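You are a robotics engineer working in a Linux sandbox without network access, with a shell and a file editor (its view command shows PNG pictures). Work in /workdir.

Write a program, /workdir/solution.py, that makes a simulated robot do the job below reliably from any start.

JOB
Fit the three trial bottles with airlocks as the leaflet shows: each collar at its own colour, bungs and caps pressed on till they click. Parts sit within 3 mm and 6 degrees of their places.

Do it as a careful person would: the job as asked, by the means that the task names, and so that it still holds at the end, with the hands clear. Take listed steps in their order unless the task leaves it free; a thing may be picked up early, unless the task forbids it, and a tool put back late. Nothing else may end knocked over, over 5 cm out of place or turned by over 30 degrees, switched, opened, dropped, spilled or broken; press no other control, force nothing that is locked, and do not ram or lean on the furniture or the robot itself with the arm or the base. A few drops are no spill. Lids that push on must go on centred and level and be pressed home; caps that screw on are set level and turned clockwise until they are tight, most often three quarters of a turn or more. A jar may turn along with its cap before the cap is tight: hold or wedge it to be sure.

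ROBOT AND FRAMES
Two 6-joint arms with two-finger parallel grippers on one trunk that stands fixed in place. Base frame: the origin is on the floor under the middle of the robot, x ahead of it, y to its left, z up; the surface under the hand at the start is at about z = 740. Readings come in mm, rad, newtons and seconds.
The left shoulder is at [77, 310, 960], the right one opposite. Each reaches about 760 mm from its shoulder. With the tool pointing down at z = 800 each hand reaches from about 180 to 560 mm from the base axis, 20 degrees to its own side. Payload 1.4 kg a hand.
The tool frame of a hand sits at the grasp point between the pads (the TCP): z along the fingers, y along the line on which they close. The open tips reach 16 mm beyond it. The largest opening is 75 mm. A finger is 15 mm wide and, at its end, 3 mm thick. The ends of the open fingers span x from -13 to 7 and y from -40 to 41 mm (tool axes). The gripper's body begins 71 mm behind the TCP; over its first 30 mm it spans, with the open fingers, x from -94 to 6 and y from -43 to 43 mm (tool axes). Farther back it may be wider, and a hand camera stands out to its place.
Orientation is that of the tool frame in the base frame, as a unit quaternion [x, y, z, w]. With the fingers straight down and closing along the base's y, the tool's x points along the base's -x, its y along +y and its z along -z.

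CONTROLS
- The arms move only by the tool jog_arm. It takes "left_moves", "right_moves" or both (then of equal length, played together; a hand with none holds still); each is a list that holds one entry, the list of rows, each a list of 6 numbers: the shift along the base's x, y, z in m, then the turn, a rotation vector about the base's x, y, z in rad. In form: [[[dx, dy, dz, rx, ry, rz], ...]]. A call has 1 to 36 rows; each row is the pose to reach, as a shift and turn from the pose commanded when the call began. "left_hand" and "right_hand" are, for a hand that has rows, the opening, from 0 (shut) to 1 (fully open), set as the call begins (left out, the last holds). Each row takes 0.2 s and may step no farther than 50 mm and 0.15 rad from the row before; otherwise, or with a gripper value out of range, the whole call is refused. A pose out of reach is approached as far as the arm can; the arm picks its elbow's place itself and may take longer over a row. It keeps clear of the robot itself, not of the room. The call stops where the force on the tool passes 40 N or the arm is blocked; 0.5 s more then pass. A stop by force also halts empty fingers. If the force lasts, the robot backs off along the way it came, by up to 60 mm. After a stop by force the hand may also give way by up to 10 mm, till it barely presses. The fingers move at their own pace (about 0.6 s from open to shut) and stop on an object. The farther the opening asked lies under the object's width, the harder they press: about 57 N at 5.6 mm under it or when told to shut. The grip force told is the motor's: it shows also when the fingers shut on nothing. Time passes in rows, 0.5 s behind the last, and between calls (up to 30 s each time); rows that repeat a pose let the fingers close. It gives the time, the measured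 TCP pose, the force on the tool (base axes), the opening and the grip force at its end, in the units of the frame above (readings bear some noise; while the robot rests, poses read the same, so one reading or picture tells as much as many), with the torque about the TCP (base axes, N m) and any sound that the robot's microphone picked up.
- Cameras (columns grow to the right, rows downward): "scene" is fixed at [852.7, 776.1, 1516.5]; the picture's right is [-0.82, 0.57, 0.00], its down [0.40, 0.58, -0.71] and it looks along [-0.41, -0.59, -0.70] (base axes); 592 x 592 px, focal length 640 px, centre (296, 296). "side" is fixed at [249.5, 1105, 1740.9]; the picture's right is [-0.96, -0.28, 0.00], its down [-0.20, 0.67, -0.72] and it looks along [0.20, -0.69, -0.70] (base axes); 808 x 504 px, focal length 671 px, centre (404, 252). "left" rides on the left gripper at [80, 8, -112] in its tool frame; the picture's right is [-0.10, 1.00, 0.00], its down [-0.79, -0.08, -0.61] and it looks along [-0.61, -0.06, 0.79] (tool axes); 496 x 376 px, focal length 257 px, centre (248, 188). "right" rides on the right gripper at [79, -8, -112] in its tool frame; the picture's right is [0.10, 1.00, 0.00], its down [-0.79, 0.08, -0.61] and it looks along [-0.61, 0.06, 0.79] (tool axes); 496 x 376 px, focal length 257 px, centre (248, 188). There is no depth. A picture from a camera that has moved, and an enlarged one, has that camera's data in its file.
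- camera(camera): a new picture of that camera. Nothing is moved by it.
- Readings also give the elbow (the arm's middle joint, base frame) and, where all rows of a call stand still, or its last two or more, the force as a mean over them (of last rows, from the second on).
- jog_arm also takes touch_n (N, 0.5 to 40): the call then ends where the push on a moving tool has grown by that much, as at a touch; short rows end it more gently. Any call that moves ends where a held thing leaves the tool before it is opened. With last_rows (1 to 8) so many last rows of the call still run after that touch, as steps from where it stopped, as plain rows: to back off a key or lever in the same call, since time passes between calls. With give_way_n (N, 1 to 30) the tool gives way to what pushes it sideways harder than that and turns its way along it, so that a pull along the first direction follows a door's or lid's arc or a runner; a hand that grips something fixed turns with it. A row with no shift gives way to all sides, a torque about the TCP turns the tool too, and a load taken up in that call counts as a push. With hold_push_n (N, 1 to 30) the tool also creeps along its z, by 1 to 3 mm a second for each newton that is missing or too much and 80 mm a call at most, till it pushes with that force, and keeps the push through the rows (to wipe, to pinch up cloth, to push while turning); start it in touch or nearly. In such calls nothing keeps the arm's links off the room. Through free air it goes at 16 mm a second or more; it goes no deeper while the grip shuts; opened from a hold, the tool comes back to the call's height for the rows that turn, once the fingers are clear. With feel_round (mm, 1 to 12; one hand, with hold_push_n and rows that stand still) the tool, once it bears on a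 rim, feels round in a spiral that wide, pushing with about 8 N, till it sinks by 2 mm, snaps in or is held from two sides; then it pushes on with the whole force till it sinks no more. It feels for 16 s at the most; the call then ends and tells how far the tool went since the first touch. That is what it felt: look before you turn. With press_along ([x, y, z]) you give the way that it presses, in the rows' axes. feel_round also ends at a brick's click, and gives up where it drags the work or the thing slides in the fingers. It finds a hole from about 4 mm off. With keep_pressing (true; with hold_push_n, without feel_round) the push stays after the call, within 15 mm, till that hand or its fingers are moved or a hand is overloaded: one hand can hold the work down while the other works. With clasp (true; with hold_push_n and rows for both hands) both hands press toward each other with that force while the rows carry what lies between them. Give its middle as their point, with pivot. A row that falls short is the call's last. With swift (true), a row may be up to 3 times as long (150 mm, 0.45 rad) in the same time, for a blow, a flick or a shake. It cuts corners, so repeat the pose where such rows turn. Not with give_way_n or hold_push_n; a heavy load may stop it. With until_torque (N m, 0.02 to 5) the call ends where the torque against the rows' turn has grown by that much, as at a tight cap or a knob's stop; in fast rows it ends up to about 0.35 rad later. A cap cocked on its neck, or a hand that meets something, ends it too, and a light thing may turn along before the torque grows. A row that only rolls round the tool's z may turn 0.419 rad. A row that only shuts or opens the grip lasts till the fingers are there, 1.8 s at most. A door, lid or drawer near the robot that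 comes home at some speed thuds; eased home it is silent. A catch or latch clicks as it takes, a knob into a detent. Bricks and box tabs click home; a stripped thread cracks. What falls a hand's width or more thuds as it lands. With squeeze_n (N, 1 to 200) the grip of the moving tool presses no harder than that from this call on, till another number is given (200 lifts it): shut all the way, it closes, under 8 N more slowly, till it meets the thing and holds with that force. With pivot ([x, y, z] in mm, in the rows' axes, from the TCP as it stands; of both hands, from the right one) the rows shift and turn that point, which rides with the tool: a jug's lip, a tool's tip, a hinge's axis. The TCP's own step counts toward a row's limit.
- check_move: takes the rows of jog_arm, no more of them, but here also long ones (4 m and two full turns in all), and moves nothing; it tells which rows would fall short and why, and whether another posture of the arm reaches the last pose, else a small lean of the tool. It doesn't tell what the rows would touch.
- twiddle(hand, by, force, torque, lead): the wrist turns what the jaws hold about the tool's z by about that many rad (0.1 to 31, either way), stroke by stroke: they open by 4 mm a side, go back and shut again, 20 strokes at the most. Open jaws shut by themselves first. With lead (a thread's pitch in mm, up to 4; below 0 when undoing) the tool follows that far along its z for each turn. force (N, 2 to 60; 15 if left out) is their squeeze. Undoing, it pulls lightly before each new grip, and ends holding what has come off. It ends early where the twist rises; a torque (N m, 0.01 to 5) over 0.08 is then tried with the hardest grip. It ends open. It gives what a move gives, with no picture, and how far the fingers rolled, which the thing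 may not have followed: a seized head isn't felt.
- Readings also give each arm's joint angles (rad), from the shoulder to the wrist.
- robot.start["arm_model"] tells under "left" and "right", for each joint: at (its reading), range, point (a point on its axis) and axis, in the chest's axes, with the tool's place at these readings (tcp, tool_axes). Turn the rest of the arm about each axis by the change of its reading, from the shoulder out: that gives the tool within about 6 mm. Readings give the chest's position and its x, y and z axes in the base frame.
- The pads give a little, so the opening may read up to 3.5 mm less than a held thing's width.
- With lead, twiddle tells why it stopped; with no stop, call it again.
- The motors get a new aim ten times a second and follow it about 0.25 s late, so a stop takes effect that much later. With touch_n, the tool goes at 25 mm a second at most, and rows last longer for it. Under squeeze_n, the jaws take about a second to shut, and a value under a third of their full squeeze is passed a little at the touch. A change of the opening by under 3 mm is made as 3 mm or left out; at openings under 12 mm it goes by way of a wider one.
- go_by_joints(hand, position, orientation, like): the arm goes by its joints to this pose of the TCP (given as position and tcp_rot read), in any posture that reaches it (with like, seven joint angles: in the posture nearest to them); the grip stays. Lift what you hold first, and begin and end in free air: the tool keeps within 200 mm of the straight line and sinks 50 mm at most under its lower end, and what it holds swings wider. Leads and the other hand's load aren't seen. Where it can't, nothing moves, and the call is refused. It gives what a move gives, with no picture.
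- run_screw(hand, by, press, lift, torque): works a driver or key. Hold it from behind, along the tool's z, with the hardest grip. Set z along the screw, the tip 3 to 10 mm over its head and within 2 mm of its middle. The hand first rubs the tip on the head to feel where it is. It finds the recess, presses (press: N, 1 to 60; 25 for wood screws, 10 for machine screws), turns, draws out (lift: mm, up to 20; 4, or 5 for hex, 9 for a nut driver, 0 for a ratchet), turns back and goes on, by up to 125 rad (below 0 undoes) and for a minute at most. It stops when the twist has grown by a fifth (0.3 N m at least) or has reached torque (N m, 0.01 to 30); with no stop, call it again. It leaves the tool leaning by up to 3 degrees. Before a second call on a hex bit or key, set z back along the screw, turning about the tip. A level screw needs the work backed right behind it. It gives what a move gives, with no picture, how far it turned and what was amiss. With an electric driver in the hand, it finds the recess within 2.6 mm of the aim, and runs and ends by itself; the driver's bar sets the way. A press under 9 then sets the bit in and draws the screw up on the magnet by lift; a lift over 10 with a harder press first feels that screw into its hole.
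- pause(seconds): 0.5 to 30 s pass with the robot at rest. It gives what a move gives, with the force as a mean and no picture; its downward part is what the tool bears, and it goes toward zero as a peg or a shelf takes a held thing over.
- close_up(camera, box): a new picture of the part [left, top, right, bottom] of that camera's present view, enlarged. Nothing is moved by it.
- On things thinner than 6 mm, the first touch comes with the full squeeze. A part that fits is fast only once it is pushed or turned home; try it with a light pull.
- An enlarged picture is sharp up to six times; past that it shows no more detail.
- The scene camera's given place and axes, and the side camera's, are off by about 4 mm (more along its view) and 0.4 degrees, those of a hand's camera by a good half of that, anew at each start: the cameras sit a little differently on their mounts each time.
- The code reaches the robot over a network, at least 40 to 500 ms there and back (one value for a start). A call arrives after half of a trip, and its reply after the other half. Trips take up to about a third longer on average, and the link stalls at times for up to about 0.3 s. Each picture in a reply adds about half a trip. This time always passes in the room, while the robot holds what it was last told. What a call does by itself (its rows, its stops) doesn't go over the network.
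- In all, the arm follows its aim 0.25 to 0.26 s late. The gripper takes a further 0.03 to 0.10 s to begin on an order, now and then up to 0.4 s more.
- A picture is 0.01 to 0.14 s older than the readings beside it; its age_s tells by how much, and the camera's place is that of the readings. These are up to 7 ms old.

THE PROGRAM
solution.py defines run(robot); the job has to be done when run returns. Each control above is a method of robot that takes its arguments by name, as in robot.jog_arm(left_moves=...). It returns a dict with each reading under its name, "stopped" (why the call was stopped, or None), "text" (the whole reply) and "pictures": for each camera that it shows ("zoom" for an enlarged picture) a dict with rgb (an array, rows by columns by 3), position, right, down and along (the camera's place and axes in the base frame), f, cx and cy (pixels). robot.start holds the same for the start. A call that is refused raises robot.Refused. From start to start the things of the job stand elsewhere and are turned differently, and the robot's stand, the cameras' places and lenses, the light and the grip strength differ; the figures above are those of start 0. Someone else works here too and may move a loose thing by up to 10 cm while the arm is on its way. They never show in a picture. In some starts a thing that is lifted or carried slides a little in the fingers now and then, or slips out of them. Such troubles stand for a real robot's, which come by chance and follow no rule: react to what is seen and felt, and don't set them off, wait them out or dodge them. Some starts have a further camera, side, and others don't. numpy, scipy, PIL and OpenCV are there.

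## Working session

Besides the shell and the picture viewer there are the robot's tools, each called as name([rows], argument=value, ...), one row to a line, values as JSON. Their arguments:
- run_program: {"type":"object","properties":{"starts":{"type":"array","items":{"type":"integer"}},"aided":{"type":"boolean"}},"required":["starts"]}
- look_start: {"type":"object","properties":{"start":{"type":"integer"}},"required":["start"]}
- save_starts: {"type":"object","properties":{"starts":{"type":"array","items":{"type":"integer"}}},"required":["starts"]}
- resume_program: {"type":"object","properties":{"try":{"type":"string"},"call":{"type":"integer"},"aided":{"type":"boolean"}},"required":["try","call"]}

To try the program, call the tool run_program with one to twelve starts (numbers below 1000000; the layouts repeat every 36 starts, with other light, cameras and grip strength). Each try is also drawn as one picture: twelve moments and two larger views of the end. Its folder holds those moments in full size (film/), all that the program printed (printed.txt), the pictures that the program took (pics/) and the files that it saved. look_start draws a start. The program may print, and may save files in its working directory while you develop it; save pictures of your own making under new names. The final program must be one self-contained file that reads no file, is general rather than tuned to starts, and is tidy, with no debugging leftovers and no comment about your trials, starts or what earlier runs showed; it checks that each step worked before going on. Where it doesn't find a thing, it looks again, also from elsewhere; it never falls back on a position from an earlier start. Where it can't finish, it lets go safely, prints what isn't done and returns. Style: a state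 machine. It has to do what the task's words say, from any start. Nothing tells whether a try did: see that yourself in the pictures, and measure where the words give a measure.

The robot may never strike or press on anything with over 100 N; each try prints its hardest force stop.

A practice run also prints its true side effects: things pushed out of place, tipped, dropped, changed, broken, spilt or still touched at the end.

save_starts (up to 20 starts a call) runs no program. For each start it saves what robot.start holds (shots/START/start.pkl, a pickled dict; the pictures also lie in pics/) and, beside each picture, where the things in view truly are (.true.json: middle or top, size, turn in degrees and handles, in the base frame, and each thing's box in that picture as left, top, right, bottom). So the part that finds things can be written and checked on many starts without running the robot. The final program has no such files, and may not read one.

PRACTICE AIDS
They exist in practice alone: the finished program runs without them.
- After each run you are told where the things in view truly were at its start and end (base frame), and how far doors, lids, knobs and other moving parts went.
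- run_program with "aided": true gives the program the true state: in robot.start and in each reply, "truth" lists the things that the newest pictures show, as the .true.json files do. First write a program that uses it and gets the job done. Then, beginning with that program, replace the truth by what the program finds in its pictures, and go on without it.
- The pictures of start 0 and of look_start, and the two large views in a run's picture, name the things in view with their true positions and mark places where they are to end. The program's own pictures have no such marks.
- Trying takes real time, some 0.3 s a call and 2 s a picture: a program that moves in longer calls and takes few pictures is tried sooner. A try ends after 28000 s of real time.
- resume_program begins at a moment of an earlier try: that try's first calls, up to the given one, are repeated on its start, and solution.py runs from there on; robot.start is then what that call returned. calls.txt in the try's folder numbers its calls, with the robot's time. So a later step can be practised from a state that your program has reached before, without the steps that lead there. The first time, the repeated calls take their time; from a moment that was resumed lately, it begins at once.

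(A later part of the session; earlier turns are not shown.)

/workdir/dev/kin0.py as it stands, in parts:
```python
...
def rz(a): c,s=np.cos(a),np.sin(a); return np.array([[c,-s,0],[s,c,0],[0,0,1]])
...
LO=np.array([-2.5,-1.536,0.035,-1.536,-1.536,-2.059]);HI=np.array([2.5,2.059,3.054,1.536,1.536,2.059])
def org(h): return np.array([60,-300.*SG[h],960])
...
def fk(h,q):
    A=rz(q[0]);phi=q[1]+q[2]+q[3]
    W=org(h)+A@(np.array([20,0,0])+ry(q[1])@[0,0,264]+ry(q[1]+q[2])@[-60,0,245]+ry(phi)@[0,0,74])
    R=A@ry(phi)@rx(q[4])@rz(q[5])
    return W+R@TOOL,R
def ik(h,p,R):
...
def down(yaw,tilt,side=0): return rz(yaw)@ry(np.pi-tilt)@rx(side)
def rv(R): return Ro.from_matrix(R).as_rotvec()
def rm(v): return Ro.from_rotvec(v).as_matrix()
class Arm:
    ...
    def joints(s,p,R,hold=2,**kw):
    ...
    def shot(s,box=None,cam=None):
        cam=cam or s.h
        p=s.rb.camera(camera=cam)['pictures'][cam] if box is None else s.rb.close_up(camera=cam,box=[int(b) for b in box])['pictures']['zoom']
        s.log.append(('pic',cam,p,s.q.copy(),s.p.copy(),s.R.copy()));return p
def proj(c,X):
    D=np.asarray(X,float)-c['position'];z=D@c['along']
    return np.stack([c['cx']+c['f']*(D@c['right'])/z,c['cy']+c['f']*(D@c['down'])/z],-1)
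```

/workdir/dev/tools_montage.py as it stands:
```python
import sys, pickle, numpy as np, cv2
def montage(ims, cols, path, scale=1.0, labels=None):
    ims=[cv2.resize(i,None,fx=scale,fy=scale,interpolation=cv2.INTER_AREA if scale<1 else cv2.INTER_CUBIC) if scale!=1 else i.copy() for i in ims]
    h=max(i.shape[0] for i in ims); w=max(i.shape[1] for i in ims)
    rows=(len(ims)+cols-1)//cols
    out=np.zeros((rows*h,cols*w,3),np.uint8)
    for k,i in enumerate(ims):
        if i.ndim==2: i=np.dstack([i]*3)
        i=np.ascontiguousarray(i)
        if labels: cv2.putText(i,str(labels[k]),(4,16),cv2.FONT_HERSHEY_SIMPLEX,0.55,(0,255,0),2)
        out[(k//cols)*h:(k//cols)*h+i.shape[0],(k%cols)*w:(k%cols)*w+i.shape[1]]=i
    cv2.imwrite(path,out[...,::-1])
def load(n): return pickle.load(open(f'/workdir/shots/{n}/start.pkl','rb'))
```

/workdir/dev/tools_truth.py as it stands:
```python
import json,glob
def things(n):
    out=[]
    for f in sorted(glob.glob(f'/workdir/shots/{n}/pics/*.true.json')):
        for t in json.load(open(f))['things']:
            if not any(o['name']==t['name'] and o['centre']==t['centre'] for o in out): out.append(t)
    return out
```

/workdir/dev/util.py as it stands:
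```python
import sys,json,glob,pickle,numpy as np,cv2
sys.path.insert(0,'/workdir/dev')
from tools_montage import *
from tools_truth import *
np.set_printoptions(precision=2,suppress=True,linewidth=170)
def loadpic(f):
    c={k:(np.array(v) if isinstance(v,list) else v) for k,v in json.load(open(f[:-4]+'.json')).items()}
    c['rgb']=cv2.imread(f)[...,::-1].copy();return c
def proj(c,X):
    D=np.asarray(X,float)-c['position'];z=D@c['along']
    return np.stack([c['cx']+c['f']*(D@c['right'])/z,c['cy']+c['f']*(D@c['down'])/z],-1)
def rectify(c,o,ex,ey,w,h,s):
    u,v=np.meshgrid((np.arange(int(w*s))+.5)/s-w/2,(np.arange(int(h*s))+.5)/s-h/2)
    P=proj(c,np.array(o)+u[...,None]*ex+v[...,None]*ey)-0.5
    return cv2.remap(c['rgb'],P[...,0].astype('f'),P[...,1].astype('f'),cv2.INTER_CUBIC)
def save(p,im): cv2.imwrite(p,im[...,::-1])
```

View /workdir/tmp/a.png

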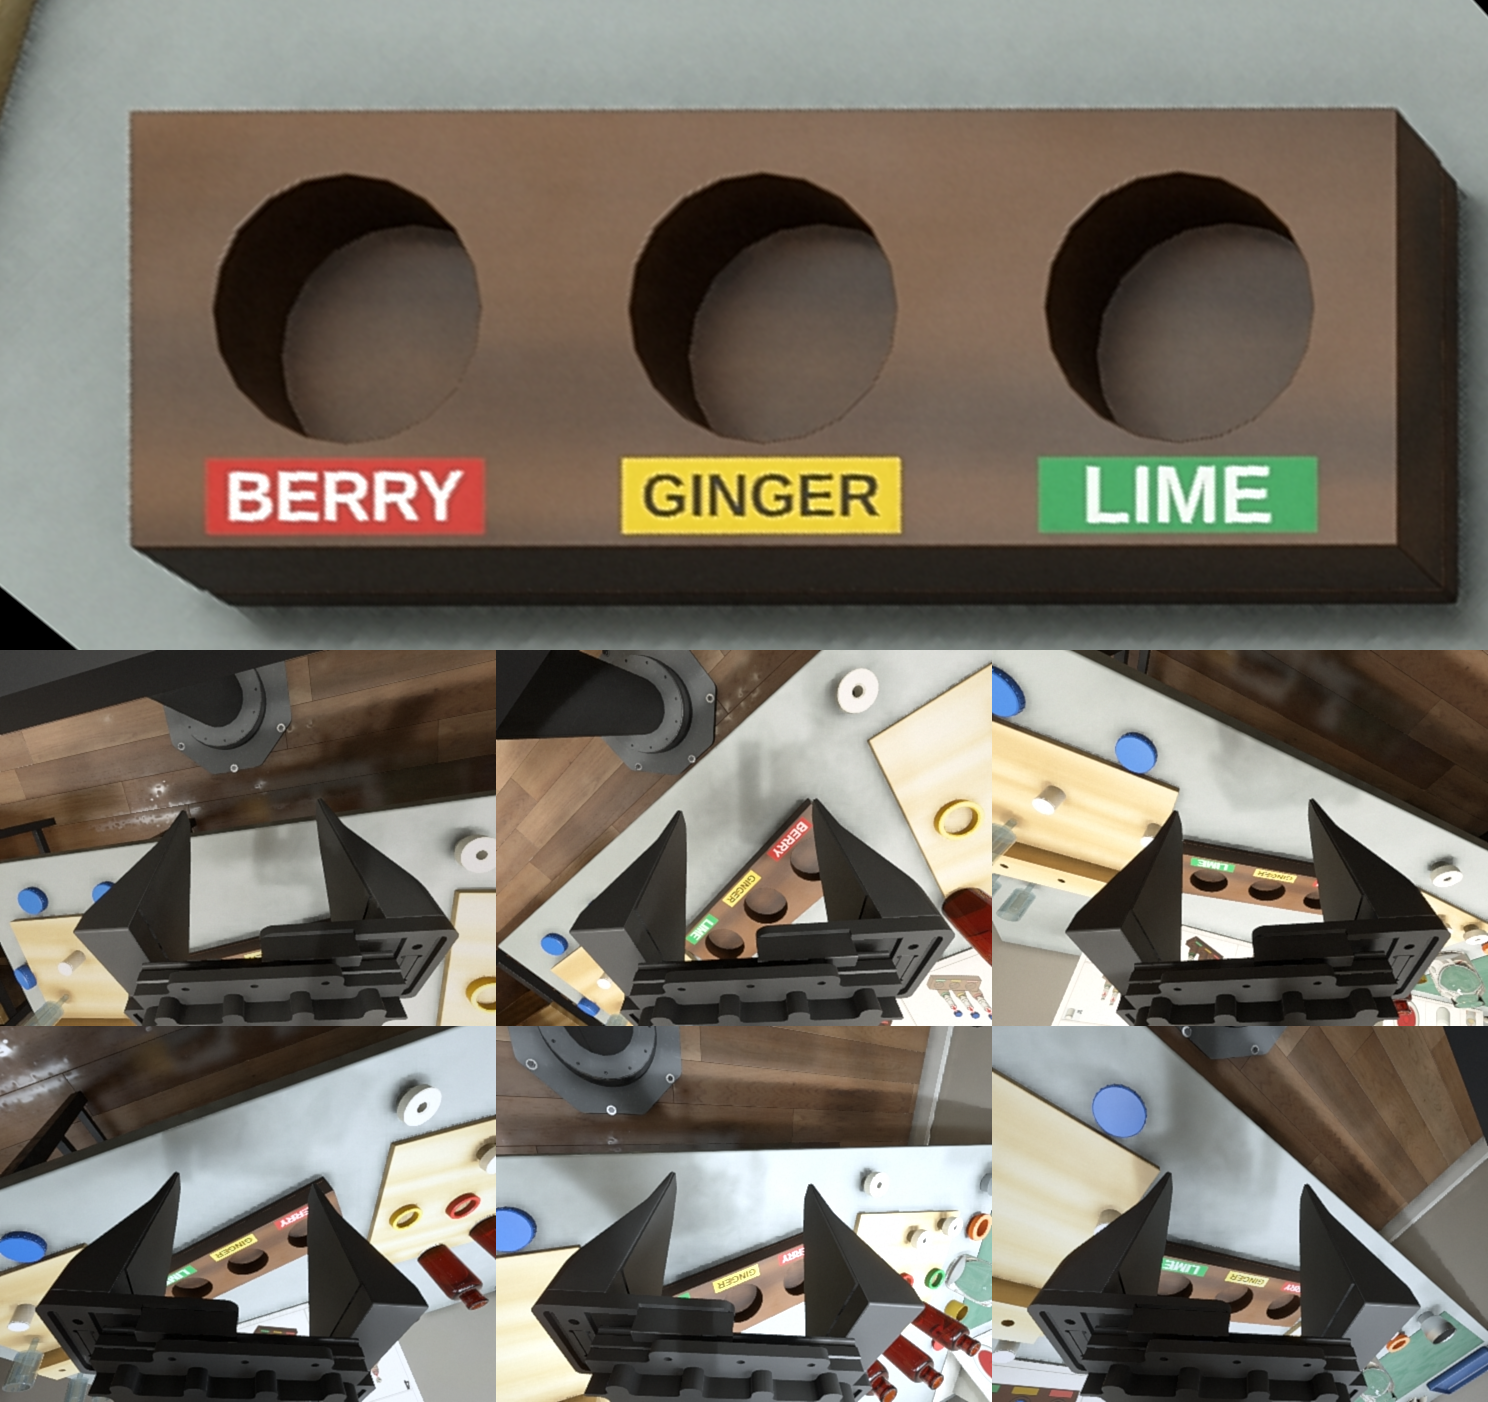

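```bash
cd /workdir; cat > solution.py <<'EOF'
import sys; sys.path.insert(0,'/workdir/dev')
from kin0 import *
def view(A,c,rng,dist,zmin,steep,zlim=-1):
    h=A.h
    for _ in range(20000):
        az=np.arctan2(*(c-org(h))[1::-1])
        R=down(az+rng.uniform(-1.5,1.5),rng.uniform(-0.5,1.3),rng.uniform(-0.4,0.4))
        d=R@np.array([-0.27,0,0.963])
        if d[2]>steep or d[2]<zlim: continue
        cam=c-d*rng.uniform(*dist);p=cam-R@np.array([80,0,-112])
        if p[2]<zmin or cam[2]<zmin+20 or (p+R@[-94,0,-71])[2]<zmin+20 or p[0]>560 or (p[1]>280 and p[2]<890 and p[0]>430): continue
        q=ik(h,p,R)
        if q is None or (q<LO+.1).any() or (q>HI-.1).any() or q[2]<0.6: continue
        q0=ik(h,A.cp,A.cR);q0=A.q if q0 is None else q0
        if min(fk(h,q0+(q-q0)*t)[0][2] for t in np.linspace(0,1,10))<min(zmin,A.cp[2])-2: continue
        return p,R
def box(c,X,r):
    u=proj(c,X);s=r*c['f']/np.linalg.norm(X-c['position'])
    return [max(0,u[0]-s),max(0,u[1]-s*.76),min(c['rgb'].shape[1],u[0]+s),min(c['rgb'].shape[0],u[1]+s*.76)]
def run(robot):
    log=[];T=robot.start['truth'];T=T['things'] if isinstance(T,dict) else T
    st=[t for t in T if 'stand' in t['name']][0];c=np.array(st['centre'])
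    log.append(('start',robot.start))
    rng=np.random.default_rng(1)
    for h in ('left','right'):
        A=Arm(robot,h,log);home=(A.p.copy(),A.R.copy())
        for n in range(24):
            A.joints(*view(A,c,rng,(260,420),860,-0.55),hold=3,hand=0.0)
            A.shot()
        A.joints(*home)
    for cam in ('scene','side'):
        p=robot.camera(camera=cam)['pictures'][cam]
        for t in T:
            X=np.array(t['centre']);u=proj(p,X)
            if 40<u[0]<p['rgb'].shape[1]-40 and 40<u[1]<p['rgb'].shape[0]-40:
                s=49 if 'stand' not in t['name'] else 120
                b=[int(v) for v in (max(0,u[0]-s),max(0,u[1]-s),min(p['rgb'].shape[1],u[0]+s),min(p['rgb'].shape[0],u[1]+s))]
                log.append(('part',cam,robot.close_up(camera=cam,box=b)['pictures']['zoom'],t))
    for h in ('left','right'):
        A=Arm(robot,h,log);home=(A.p.copy(),A.R.copy())
        for t in T:
            X=np.array(t['centre'])
            if 'stand' in t['name'] or (X[1]>200)!=(h=='left'): continue
            v=view(A,X,rng,(200,330),850,-0.3,-0.75) or view(A,X,rng,(200,330),850,-0.3)
            if v is None: continue
            A.joints(*v,hold=3,hand=0.0);p=A.shot()
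            z=A.shot(box(p,X,50+t['size'][2]*.5));log.append(('part',h,z,t))
        A.joints(*home)
    pickle.dump(log,open('log.pkl','wb'))
EOF
```

```text
(no output)
```

run_program(starts=[6,0], aided=true)

```text
start 6: the program ran to its end; ended at 190 s after 176 calls; force stops 0; side effects: none; picture: runs/006_start6/film.png
truly, at the start (base frame, mm): trial bottle stand middle [535.0, 137.0, 755.0], turned -162.0 degrees; amber bottle middle [738.0, 511.0, 765.0], turned -93.0 degrees; red collar middle [524.0, 467.0, 755.0], turned 133.0 degrees; airlock body middle [417.0, 9.0, 771.0], turned 72.0 degrees; airlock bell middle [507.0, -110.0, 763.0], turned 139.0 degrees; amber bottle middle [596.0, 431.0, 800.0], turned -100.0 degrees; yellow collar middle [504.0, 339.0, 755.0], turned 39.0 degrees; airlock body middle [501.0, 26.0, 755.0], turned -133.0 degrees; airlock bell middle [662.0, -47.0, 750.0], turned 93.0 degrees; amber bottle middle [686.0, 311.0, 765.0], turned 48.0 degrees; green collar middle [509.0, 562.0, 755.0], turned 18.0 degrees; airlock body middle [447.0, -107.0, 781.0], turned 88.0 degrees; airlock bell middle [660.0, -147.0, 753.0], turned 115.0 degrees; bung middle [446.0, 566.0, 762.0], turned -101.0 degrees; airlock cap middle [428.0, -45.0, 755.0], turned -90.0 degrees; bung middle [457.0, 439.0, 762.0], turned 164.0 degrees
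truly, at the end (base frame, mm): trial bottle stand middle [535.0, 137.0, 755.0], turned -162.0 degrees; amber bottle middle [738.0, 511.0, 765.0], turned -93.0 degrees; red collar middle [524.0, 467.0, 755.0], turned 133.0 degrees; airlock body middle [417.0, 9.0, 771.0], turned 72.0 degrees; airlock bell middle [507.0, -110.0, 763.0], turned 139.0 degrees; amber bottle middle [551.0, 368.0, 800.0], turned -94.0 degrees; yellow collar middle [504.0, 339.0, 755.0], turned 39.0 degrees; airlock body middle [501.0, 26.0, 755.0], turned -133.0 degrees; airlock bell middle [662.0, -47.0, 750.0], turned 93.0 degrees; amber bottle middle [686.0, 311.0, 765.0], turned 48.0 degrees; green collar middle [509.0, 562.0, 755.0], turned 18.0 degrees; airlock body middle [447.0, -107.0, 781.0], turned 88.0 degrees; airlock bell middle [660.0, -147.0, 753.0], turned 115.0 degrees; bung middle [446.0, 566.0, 762.0], turned -101.0 degrees; airlock cap middle [428.0, -45.0, 755.0], turned -90.0 degrees; bung middle [457.0, 439.0, 762.0], turned 164.0 degrees

start 0: the program ran to its end; ended at 202 s after 179 calls; force stops 0; side effects: none; picture: runs/006_start0/film.png
truly, at the start (base frame, mm): trial bottle stand middle [524.0, 170.0, 755.0], turned -30.0 degrees; amber bottle middle [606.0, 539.0, 800.0], turned -34.0 degrees; red collar middle [528.0, 461.0, 755.0], turned -32.0 degrees; airlock body middle [661.0, -193.0, 771.0], turned 138.0 degrees; airlock bell middle [534.0, -158.0, 763.0], turned 35.0 degrees; amber bottle middle [622.0, 439.0, 800.0], turned -164.0 degrees; yellow collar middle [530.0, 361.0, 755.0], turned -175.0 degrees; airlock body middle [629.0, -77.0, 771.0], turned 98.0 degrees; airlock bell middle [496.0, -207.0, 763.0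], turned -63.0 degrees; amber bottle middle [632.0, 346.0, 800.0], turned -5.0 degrees; green collar middle [498.0, 537.0, 755.0], turned -88.0 degrees; airlock body middle [437.0, -117.0, 781.0], turned -131.0 degrees; airlock bell middle [652.0, 8.0, 753.0], turned 117.0 degrees; bung middle [347.0, 552.0, 756.0], turned 90.0 degrees; airlock cap middle [432.0, -26.0, 755.0], turned -120.0 degrees; bung middle [361.0, 394.0, 754.0], turned -95.0 degrees
truly, at the end (base frame, mm): trial bottle stand middle [524.0, 170.0, 755.0], turned -30.0 degrees; amber bottle middle [606.0, 539.0, 800.0], turned -34.0 degrees; red collar middle [528.0, 461.0, 755.0], turned -32.0 degrees; airlock body middle [661.0, -193.0, 771.0], turned 138.0 degrees; airlock bell middle [534.0, -158.0, 763.0], turned 35.0 degrees; amber bottle middle [622.0, 439.0, 800.0], turned -164.0 degrees; yellow collar middle [530.0, 361.0, 755.0], turned -175.0 degrees; airlock body middle [629.0, -77.0, 771.0], turned 98.0 degrees; airlock bell middle [496.0, -207.0, 763.0], turned -63.0 degrees; amber bottle middle [632.0, 346.0, 800.0], turned -5.0 degrees; green collar middle [498.0, 537.0, 755.0], turned -88.0 degrees; airlock body middle [404.0, -177.0, 766.0], turned 151.0 degrees; airlock bell middle [652.0, 8.0, 753.0], turned 117.0 degrees; bung middle [347.0, 552.0, 756.0], turned 90.0 degrees; airlock cap middle [432.0, -26.0, 755.0], turned -120.0 degrees; bung middle [361.0, 394.0, 754.0], turned -95.0 degrees
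```

```bash
cd /workdir; python3 -c "
from dev.util import *
ims=[];lb=[]
for n in (6,0):
    log=pickle.load(open(f'runs/006_start{n}/log.pkl','rb'))
    for i,l in enumerate(log):
        if l[0]=='part' and l[1] in('left','right'): ims.append(l[2]['rgb']);lb.append(f'{n}:{i} {l[3][\"name\"]}')
montage(ims,6,'tmp/a.png',0.6,lb)
"
```

```text
(no output)
```

View /workdir/tmp/a.png

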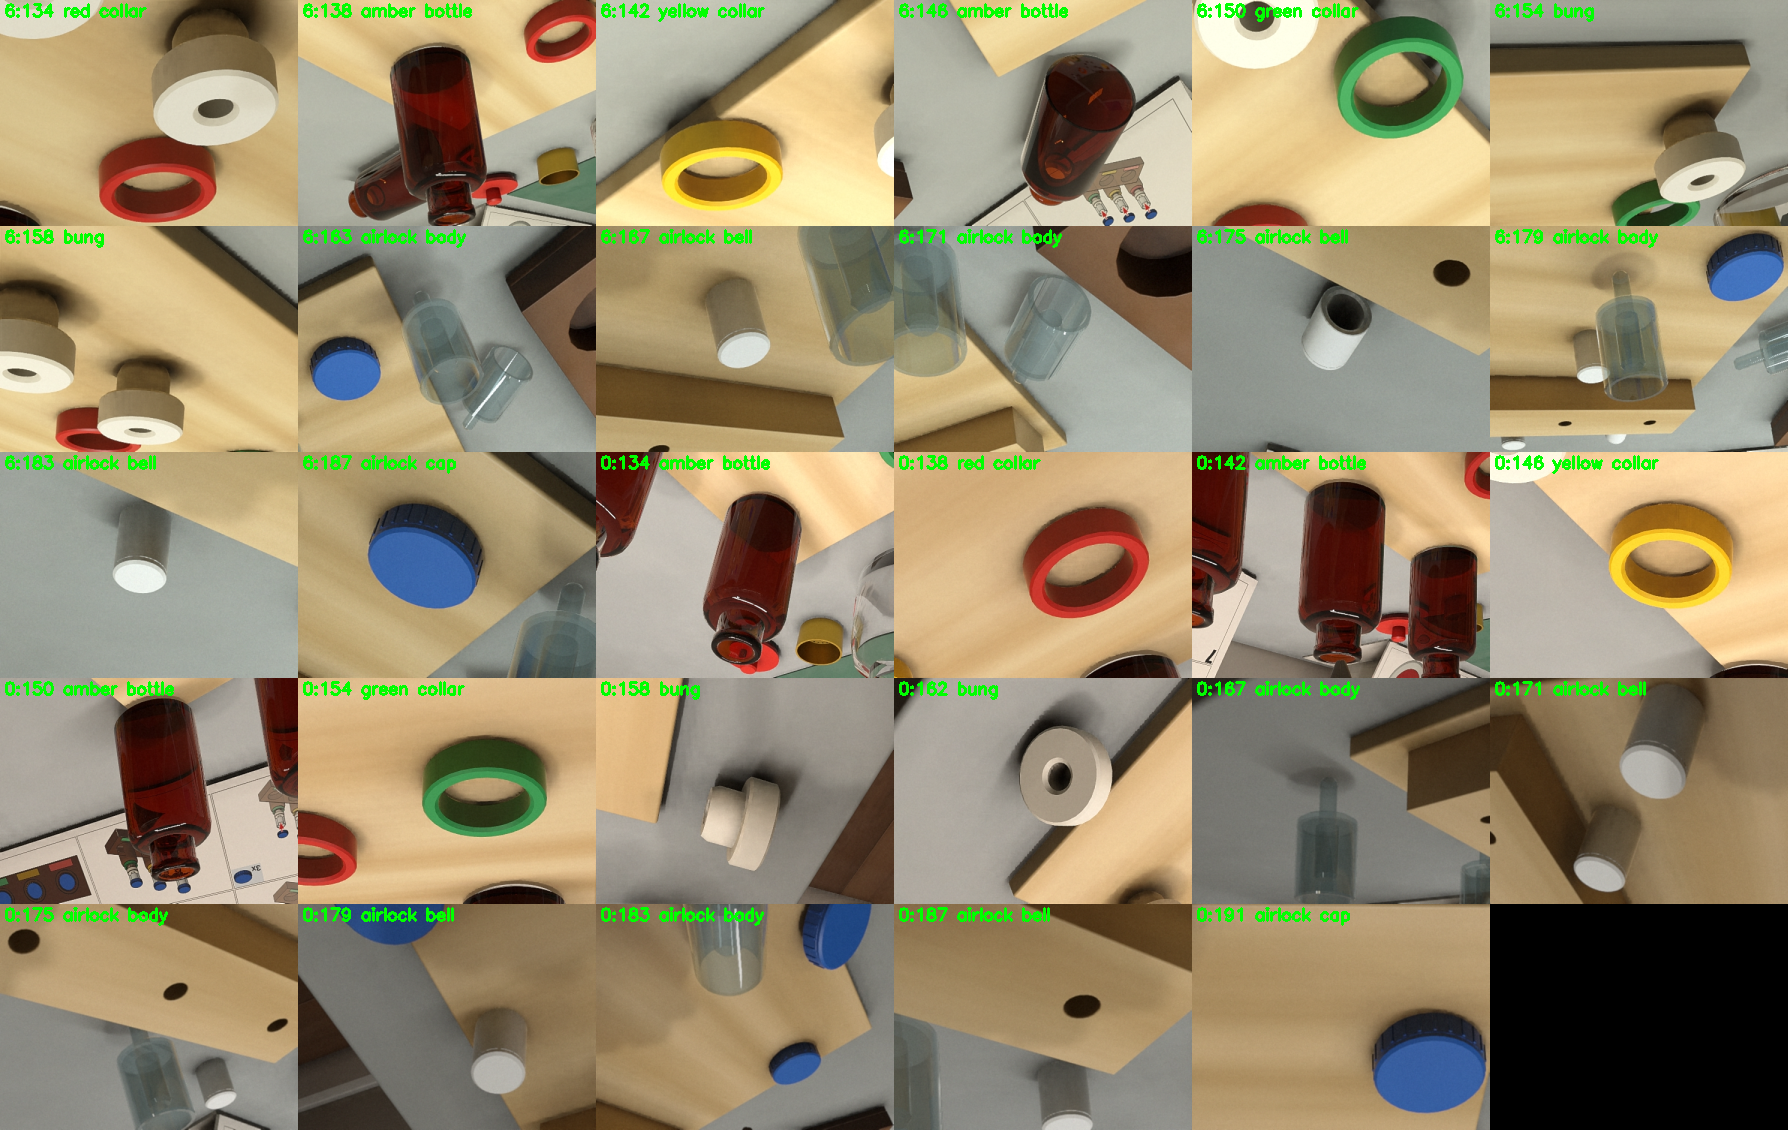

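```bash
cd /workdir; cat > dev/fit0.py <<'EOF'
from util import *
from kin0 import *
class View:
    def __init__(s,c,blur=0.6):
        s.C=np.array(c['position'],float);M=np.array([c['right'],c['down'],c['along']]).T;u,_,v=np.linalg.svd(M);s.R=u@v
        s.f,s.c=c['f'],np.array([c['cx'],c['cy']]);s.rgb=c['rgb'];s.im=cv2.GaussianBlur(c['rgb'].astype('f'),(0,0),blur)
    def proj(s,X,C=None,R=None):
        D=(X-(s.C if C is None else C))@(s.R if R is None else R);return s.c+s.f*D[...,:2]/D[...,2:]
    def ray(s,u):
        u=np.asarray(u,float);d=np.concatenate([(u-s.c)/s.f,np.ones(u.shape[:-1]+(1,))],-1)@s.R.T;return d/np.linalg.norm(d,axis=-1,keepdims=True)
def search(v,u,n,reach):
    t=np.arange(-reach-1,reach+1.01,0.5);P=(u[:,None]+t[None,:,None]*n[:,None]-0.5).astype('f')
    S=cv2.remap(v.im,P[...,0],P[...,1],cv2.INTER_LINEAR,borderMode=cv2.BORDER_REPLICATE)
    g=np.linalg.norm(S[:,2:]-S[:,:-2],axis=2);t=t[1:-1]
    pk=(g[:,1:-1]>=g[:,2:])&(g[:,1:-1]>g[:,:-2]);sc=np.where(pk,np.sqrt(g[:,1:-1])*np.exp(-.5*(t[1:-1]/reach)**2*2),0)
    k=sc.argmax(1)+1;i=np.arange(len(u));a,b,c=g[i,k-1],g[i,k],g[i,k+1]
    off=t[k]+0.5*0.5*(a-c)/np.minimum(a-2*b+c,-1e-6)
    h,w=v.im.shape[:2];ok=(sc.max(1)>0)&(u[:,0]>3)&(u[:,1]>3)&(u[:,0]<w-3)&(u[:,1]<h-3)
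    return np.where(ok,off,0),np.where(ok,b,0)
def seg(a,b,step=3):
    a,b=np.array(a,float),np.array(b,float);n=max(2,int(np.linalg.norm(b-a)/step));t=(np.arange(n)+.5)/n
    return a+t[:,None]*(b-a),np.tile((b-a)/np.linalg.norm(b-a),(n,1))
def rect(x,y,w,h,z,step=3):
    c=[(x-w/2,y-h/2,z),(x+w/2,y-h/2,z),(x+w/2,y+h/2,z),(x-w/2,y+h/2,z)];return [seg(c[i],c[(i+1)%4],step) for i in range(4)]
def circ(x,y,r,z,n=40):
    a=(np.arange(n)+.3)/n*2*np.pi;return np.c_[x+r*np.cos(a),y+r*np.sin(a),z+0*a],np.c_[-np.sin(a),np.cos(a),0*a]
def stand(p=(84,4,26.95,56.3,15.3,-33.8,256,88)):
    sp,wy,r,lw,lh,ly,L,W=p;E=rect(0,0,L,W,0,256/80*L/256)[:0]
    c=np.array([(-1,-1,0),(1,-1,0),(1,1,0),(-1,1,0)])*[L/2,W/2,0]
    def sg(a,b,n): t=(np.arange(n)+.5)/n;return a+t[:,None]*(b-a),np.tile((b-a)/np.linalg.norm(b-a),(n,1))
    E=[sg(c[i],c[(i+1)%4],(70,26)[i%2]) for i in range(4)]
    for k in(-1,0,1):
        E.append(circ(k*sp,wy,r,0));c=np.array([(-1,-1,0),(1,-1,0),(1,1,0),(-1,1,0)])*[lw/2,lh/2,0]+[k*sp,ly,0]
        E+=[sg(c[i],c[(i+1)%4],(14,4)[i%2]) for i in range(4)]
    return np.vstack([e[0] for e in E]),np.vstack([e[1] for e in E])
def fit(fun,x,views,reaches,eps,prior=None,mask=None):
    # fun(x)-> list of (u,tangent)
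    x=np.array(x,float)
    for reach in reaches:
        U=fun(x);N=[];TG=[];W=[]
        for k,(v,(u,tg)) in enumerate(zip(views,U)):
            n=np.c_[-tg[:,1],tg[:,0]];n/=np.linalg.norm(n,axis=1,keepdims=True)+1e-12
            o,g=search(v,u,n,reach);N.append(n);TG.append(((u*n).sum(1)+o));W.append(np.clip(g/12,0,1)**2*(1 if mask is None else mask(k,u)))
        W=np.concatenate(W);TG=np.concatenate(TG)
        f=lambda x:np.concatenate([(u*n).sum(1) for (u,_),n in zip(fun(x),N)])-TG
        r=f(x);J=np.array([(f(x+np.eye(len(x))[i]*eps[i])-r)/eps[i] for i in range(len(x))]).T;d=np.zeros(len(x))
        for _ in range(5):
            e=r+J@d;w=W/(1+(e/max(.3,reach*.15))**2)**2;H=J.T@(J*w[:,None])+np.diag(1e-6/np.array(eps)**2*1e-3);d=-np.linalg.solve(H,J.T@(w*r))
        x=x+d
    e=r+J@d
    return x,e,W,H
def labels(v,guess,rad):
    hsv=cv2.cvtColor(v.rgb,cv2.COLOR_RGB2HSV).astype(int);H,S,V=hsv[...,0],hsv[...,1],hsv[...,2];out=[]
    for m,g in zip((((H<5)|(H>172))&(S>120)&(V>120),(H>20)&(H<32)&(S>140)&(V>130),(H>55)&(H<85)&(S>80)&(V>90)),guess):
        m=cv2.morphologyEx(m.astype('uint8'),cv2.MORPH_CLOSE,np.ones((5,5)));n,_,st,ce=cv2.connectedComponentsWithStats(m)
        c=[(np.linalg.norm(ce[i]-g),ce[i]+.5) for i in range(1,n) if st[i,4]>40 and np.linalg.norm(ce[i]-g)<rad]
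        out.append(min(c,key=lambda a:a[0])[1] if c else None)
    return out
def campose(v,S,RS,P=None):
    L=np.array([[k*84,-33.8,0] for k in(-1,0,1)])@RS.T+S;lb=labels(v,v.proj(L),45*v.f/257);i=[k for k in range(3) if lb[k] is not None]
    if len(i)<2: return None
    a=v.ray(np.array([lb[k] for k in i]));b=L[i]-v.C;b/=np.linalg.norm(b,axis=1,keepdims=True)
    R0=Ro.align_vectors(b,a)[0].as_matrix()@v.R
    X,T=stand() if P is None else stand(P);X=X@RS.T+S;T=T@RS.T
    def pose(x): Q=rm(x[3:]);return S+Q@(v.C-S)+x[:3],Q@R0
    def fun(x): C,R=pose(x);u=v.proj(X,C,R);return [(u,v.proj(X+T,C,R)-u)]
    x,e,W,H=fit(fun,np.zeros(6),[v],[8,6,5,4,3,2,2,1.5,1.5],[.1]*3+[1e-3]*3)
    return pose(x),((abs(e)<.5)*(W>.5)).mean(),np.median(abs(e[W>.5]))
if __name__=='__main__':
  res={}
  for n in (6,0):
    log=pickle.load(open(f'/workdir/runs/006_start{n}/log.pkl','rb'));T=log[0][1]['truth'];T=T['things'] if isinstance(T,dict) else T
    S=np.array(T[0]['centre'])+[0,0,15];RS=rz(np.radians(T[0]['yaw']));res[n]=[];k=0;hist={'left':[],'right':[]}
    for l in log:
        if l[0]=='move': hist[l[1]].append(l)
        if l[0]=='part': break
        if l[0]!='pic': continue
        v=View(l[2]);o=campose(v,S,RS)
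        if o is None: print('none');continue
        (C,R),q,m=o;dR=R@v.R.T;tcp=C+dR@(l[4]-v.C)
        print(n,l[1],'%.2f %.2f'%(q,m),'q',np.degrees(l[3]).round(),'dp',(tcp-l[4]).round(1),'dRtool',np.degrees(l[5].T@rv(dR)).round(1))
        res[n].append((l[1],l[3],l[4],l[5],v.C,v.R,C,R,q,S,RS,hist[l[1]][-1]))
  pickle.dump(res,open('/workdir/tmp/cal.pkl','wb'))
EOF
cd dev; python3 fit0.py | head -50
```

```text
6 left 0.38 0.32 q [-38.   4. 111.  39. -23.  -3.] dp [ 7.2 -2.1  4.6] dRtool [-3.9  6.6  7.6]
6 left 0.63 0.23 q [-33.  45.  61.  66. -27. -52.] dp [-0.   7.8 -6.6] dRtool [-2.9  2.6  5.8]
6 left 0.65 0.17 q [-23.  14. 121.   9. -13. -41.] dp [  0.5   6.6 -12.8] dRtool [-2.2  3.5  4.6]
6 left 0.30 0.44 q [-38.  37.  61.  73. -25. -26.] dp [  1.5 -24.6 -18.9] dRtool [-12.2   3.4   9.7]
6 left 0.78 0.12 q [-10.  28.  89.  41.  14.   6.] dp [-1.7  4.6 -7.1] dRtool [0.8 3.8 2.4]
6 left 0.37 0.33 q [-39.   3. 117.  31. -25.  -6.] dp [ -2.5 -13.7  16. ] dRtool [-6.   9.4 10.8]
6 left 0.49 0.25 q [ 9. 34. 69. 72. 36. 92.] dp [11.6  6.9  9.5] dRtool [4.4 0.3 1.3]
6 left 0.35 0.27 q [ -9.  20.  86.  55.  12. -16.] dp [ 4.2 -3.3  8.6] dRtool [-4.2  4.   2.9]
6 left 0.38 0.25 q [  4.  13. 100.  47.  29.  29.] dp [6.8 3.1 3.4] dRtool [0.6 3.1 1.4]
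6 left 0.90 0.13 q [-21.  34.  77.  50.   1.  21.] dp [-1.7  6.3 -6.6] dRtool [2.1 3.2 3.4]
6 left 0.83 0.11 q [-12.  28.  89.  46.  18.  73.] dp [-1.3  2.8 -7.5] dRtool [4.  0.5 2.4]
6 left 0.31 0.33 q [-13.  11.  99.  46.   5. -51.] dp [ 10.3 -35.2  10.8] dRtool [-13.7  -2.    6.6]
6 left 0.73 0.15 q [-34.  37.  66.  66. -24. -48.] dp [-0.5  9.9 -6.9] dRtool [-2.2  2.8  5.1]
6 left 0.35 0.21 q [ -2.  20.  84.  61.  17. -63.] dp [ 11.2 -10.3   6.9] dRtool [-5.9 -1.1  2.7]
6 left 0.43 0.28 q [-10.   5. 122.  18.  14.  25.] dp [ 3.1 12.1  9. ] dRtool [0.9 6.2 3.5]
6 left 0.83 0.17 q [-40.  10. 106.  41. -29. -70.] dp [  2.2  10.6 -10.3] dRtool [-3.5  1.6  5.7]
6 left 0.75 0.15 q [-19.  53.  41.  75.   0.   8.] dp [-3.3  6.2 -4.4] dRtool [0.9 3.8 3.5]
6 left 0.39 0.27 q [-1. 16. 91. 57. 23. 60.] dp [10.6  6.1  6.7] dRtool [3.  2.9 1.9]
6 left 0.66 0.18 q [-25.  30.  87.  42. -16. -48.] dp [-0.7  8.  -8.2] dRtool [-2.5  3.   4.7]
6 left 0.40 0.21 q [ 3. 25. 71. 72. 24. 16.] dp [ 9.   0.4 10.6] dRtool [-0.4  3.9  1.7]
6 left 0.81 0.17 q [-2. 27. 91. 47. 31. 79.] dp [-0.1  2.7 -4.8] dRtool [3.3 0.  1.2]
6 left 0.92 0.11 q [-27.  25.  97.  34.  -5.  50.] dp [  0.1   8.2 -10.1] dRtool [3.7 1.9 4. ]
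6 left 0.74 0.15 q [-16.  36.  75.  55.  -4. -72.] dp [-1.6  3.8 -6.7] dRtool [-3.8  1.4  4. ]
6 left 0.40 0.18 q [-15.  26.  62.  77.   4.   4.] dp [  3.9 -11.1  11.7] dRtool [-3.5  5.9  3.6]
6 right 0.69 0.19 q [52. 45. 66. 39. 24. 53.] dp [-0.3  3.8  1.7] dRtool [-0.7  0.2  4.3]
6 right 0.67 0.19 q [44. 47. 46. 60.  4. 14.] dp [-2.8  4.6  3.2] dRtool [-0.2 -0.4  4. ]
6 right 0.43 0.26 q [ 39.  36.  73.  40.  -8. -35.] dp [ -6.2   3.1 -16.7] dRtool [-1.5 -3.6  5.5]
6 right 0.45 0.35 q [ 31.  38.  76.  34. -24. -51.] dp [ -8.2   9.3 -15. ] dRtool [ 0.1 -3.5  5.1]
6 right 0.70 0.25 q [50. 44. 68. 34. 15. 10.] dp [-3.8  6.6  0.8] dRtool [ 0.  -0.3  3.6]
6 right 0.71 0.17 q [ 44.  60.  36.  55.   0. -13.] dp [-3.7  3.2  1.5] dRtool [-0.1 -0.7  4.1]
6 right 0.42 0.19 q [ 32.  44.  67.  37. -19.  -3.] dp [-4.3  1.6 -8.7] dRtool [-2.2 -1.5  4.9]
6 right 0.68 0.22 q [40. 49. 55. 45. -6.  1.] dp [-3.9  4.1  3.7] dRtool [-0.2 -0.5  3.6]
6 right 0.44 0.44 q [53. 25. 97. 20. 16. -8.] dp [ 3.3 -0.2 -0.4] dRtool [-3.1 -0.2  4.6]
6 right 0.41 0.27 q [37. 28. 69. 53. -7.  1.] dp [ 10.4  -8.3 -24.8] dRtool [-5.5 -2.9  6.7]
6 right 0.41 0.25 q [ 44.  21.  85.  42.   1. -18.] dp [ -8.8  -2.7 -10.6] dRtool [-1.7 -2.5  5.6]
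6 right 0.44 0.39 q [54. 21. 90. 36. 16. -2.] dp [4.9 0.9 2.7] dRtool [-3.2  0.4  4.3]
6 right 0.81 0.21 q [ 24.  49.  39.  73. -29. -84.] dp [-5.  -1.8  3.9] dRtool [ 1.2 -0.3  3.8]
6 right 0.41 0.33 q [53. 26. 91. 27. 16.  2.] dp [ 9.   0.2 -1.2] dRtool [-4.6  1.1  4.5]
6 right 0.78 0.17 q [ 41.  39.  70.  36.  -4. -24.] dp [-4.   2.   2.7] dRtool [ 0.3 -0.6  4. ]
6 right 0.45 0.32 q [41. 27. 96. 18. -2. 13.] dp [  5.6  -1.7 -13.2] dRtool [-5.3 -1.4  7.2]
6 right 0.67 0.23 q [46. 42. 77. 22.  7. -3.] dp [-3.6  3.2  1.9] dRtool [-0.5 -0.7  4.2]
6 right 0.47 0.30 q [ 26.  31.  78.  41. -25. -16.] dp [  2.7   8.2 -17.6] dRtool [-2.9 -2.3  5.1]
6 right 0.38 0.38 q [ 30.  28.  76.  47. -21. -61.] dp [ 3.4  1.7 -2.2] dRtool [-2.4 -1.2  3.8]
6 right 0.52 0.27 q [ 38.  17.  92.  37.  -7. -16.] dp [ 7.2  2.5 -5.2] dRtool [-2.8 -0.6  4.7]
6 right 0.52 0.29 q [ 39.  16. 104.  21.  -7. -32.] dp [ 3.3  4.6 -7.6] dRtool [-2.  -1.8  4.9]
6 right 0.69 0.21 q [ 36.  51.  47.  54. -12.  -1.] dp [-3.3  4.   3.5] dRtool [ 0.  -0.7  3.7]
6 right 0.81 0.18 q [50. 32. 86. 27. 17. 44.] dp [-0.8  3.7  1.3] dRtool [-0.5 -0.   4. ]
6 right 0.43 0.28 q [ 28.  26.  89.  32. -24. -43.] dp [ -6.    7.3 -12.4] dRtool [-0.7 -2.4  4.7]
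0 left 0.77 0.19 q [-36.   0. 115.  39. -23.  -4.] dp [ 0.2  4.8 -6.6] dRtool [ 0.6  1.8 -0.5]
0 left 0.81 0.11 q [-30.  40.  69.  62. -27. -53.] dp [ 1.   6.8 -3.8] dRtool [-0.7  1.5 -0.6]Exception ignored on flushing sys.stdout:
BrokenPipeError: [Errno 32] Broken pipe
```

```bash
cd /workdir/dev; cat > cal1.py <<'EOF'
from fit0 import *
from scipy.optimize import least_squares
res=pickle.load(open('/workdir/tmp/cal.pkl','rb'))
def model(h,q,p,R,x):
    p0,R0=fk(h,q);p1,R1=fk(h,q+x[:6]);Q=R1@R0.T
    return p+p1-p0+x[6:9],Q@R
out={}
for n in res:
  log=pickle.load(open(f'/workdir/runs/006_start{n}/log.pkl','rb'));pics=[l for l in log if l[0]=='pic'][:48];T=log[0][1]['truth'];T=T['things'] if isinstance(T,dict) else T
  S=np.array(T[0]['centre'])+[0,0,15];RS=rz(np.radians(T[0]['yaw']))
  mv=[l for l in log if l[0]=='move']
  for h in('left','right'):
    D=[d for d in res[n] if d[0]==h and d[8]>.65]
    def f(x):
        r=[]
        for _,q,p,R,C0,R0,C,Rc,*_ in D:
            Q=Rc@R0.T;pt=C+Q@(p-C0);pm,Rm=model(h,q,p,R,x);r+=[*(pm-pt),*(rv(Rm@(Q@R).T)*200)]
        return np.r_[r,x[:6]*5,x[6:]*.05]
    s=least_squares(f,np.zeros(9),loss='soft_l1');print(n,h,len(D),np.degrees(s.x[:6]),s.x[6:],s.fun[:-9].reshape(-1,6).std(0))
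    E=[]
    for i,l in enumerate(log):
        if l[0]=='part':break
        if l[0]!='pic' or l[1]!=h: continue
        v=View(l[2]);pm,Rm=model(h,l[3],l[4],l[5],s.x);Q=Rm@l[5].T;C1=pm+Q@(v.C-l[4]);R1=Q@v.R
        X,TT=stand();X=X@RS.T+S;TT=TT@RS.T
        def pose(x): Q=rm(x[3:]);return S+Q@(C1-S)+x[:3],Q@R1
        def fun(x): C,R=pose(x);u=v.proj(X,C,R);return [(u,v.proj(X+TT,C,R)-u)]
        x=np.zeros(6);x[:3]=fit(lambda y:fun(np.r_[y,0,0,0]),np.zeros(3),[v],[5,4,3],[.1]*3)[0]
        x,e,W,H=fit(fun,x,[v],[2,2,1.5,1.5,1.5],[.1]*3+[1e-3]*3);C,R=pose(x);qq=((abs(e)<.5)*(W>.5)).mean()
        E.append((h,l[3],l[4],l[5],v.C,v.R,C,R,qq,S,RS,log[i-1],H))
    print(np.array([e[8] for e in E]));out[n,h]=E
pickle.dump(out,open('/workdir/tmp/cal2.pkl','wb'))
EOF
python3 cal1.py
```

```text
6 left 11 [-0.04  0.36 -0.86  4.54  0.48  3.49] [12.68  0.79 -5.89] [1.74 1.11 1.08 0.79 0.45 0.52]
[0.76 0.63 0.65 0.82 0.79 0.76 0.75 0.64 0.72 0.9  0.83 0.64 0.72 0.61 0.76 0.83 0.75 0.79 0.67 0.75 0.82 0.34 0.75 0.73]
6 right 10 [-0.77 -0.59  0.58 -0.6  -0.61  3.28] [-5.91  5.38 -0.56] [0.66 1.15 0.99 0.89 0.46 0.65]
[0.68 0.67 0.83 0.75 0.66 0.71 0.72 0.67 0.81 0.79 0.84 0.83 0.81 0.79 0.78 0.75 0.68 0.74 0.8  0.82 0.8  0.69 0.79 0.78]
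0 left 22 [-0.03 -0.38  0.86  1.37  1.05 -1.74] [10.09  4.97 -0.89] [0.35 1.55 1.93 0.71 0.89 0.67]
[0.77 0.81 0.56 0.68 0.72 0.77 0.86 0.85 0.79 0.81 0.66 0.77 0.85 0.82 0.81 0.8  0.82 0.85 0.65 0.89 0.85 0.76 0.88 0.78]
0 right 2 [-1.25 -0.94  0.38  5.31  0.19  1.28] [ 11.12   3.5  -10.12] [0.43 0.14 0.06 0.39 0.47 0.05]
[0.34 0.67 0.61 0.35 0.63 0.66 0.62 0.65 0.63 0.62 0.62 0.66 0.62 0.62 0.64 0.61 0.65 0.62 0.46 0.61 0.61 0.45 0.62 0.5 ]
```

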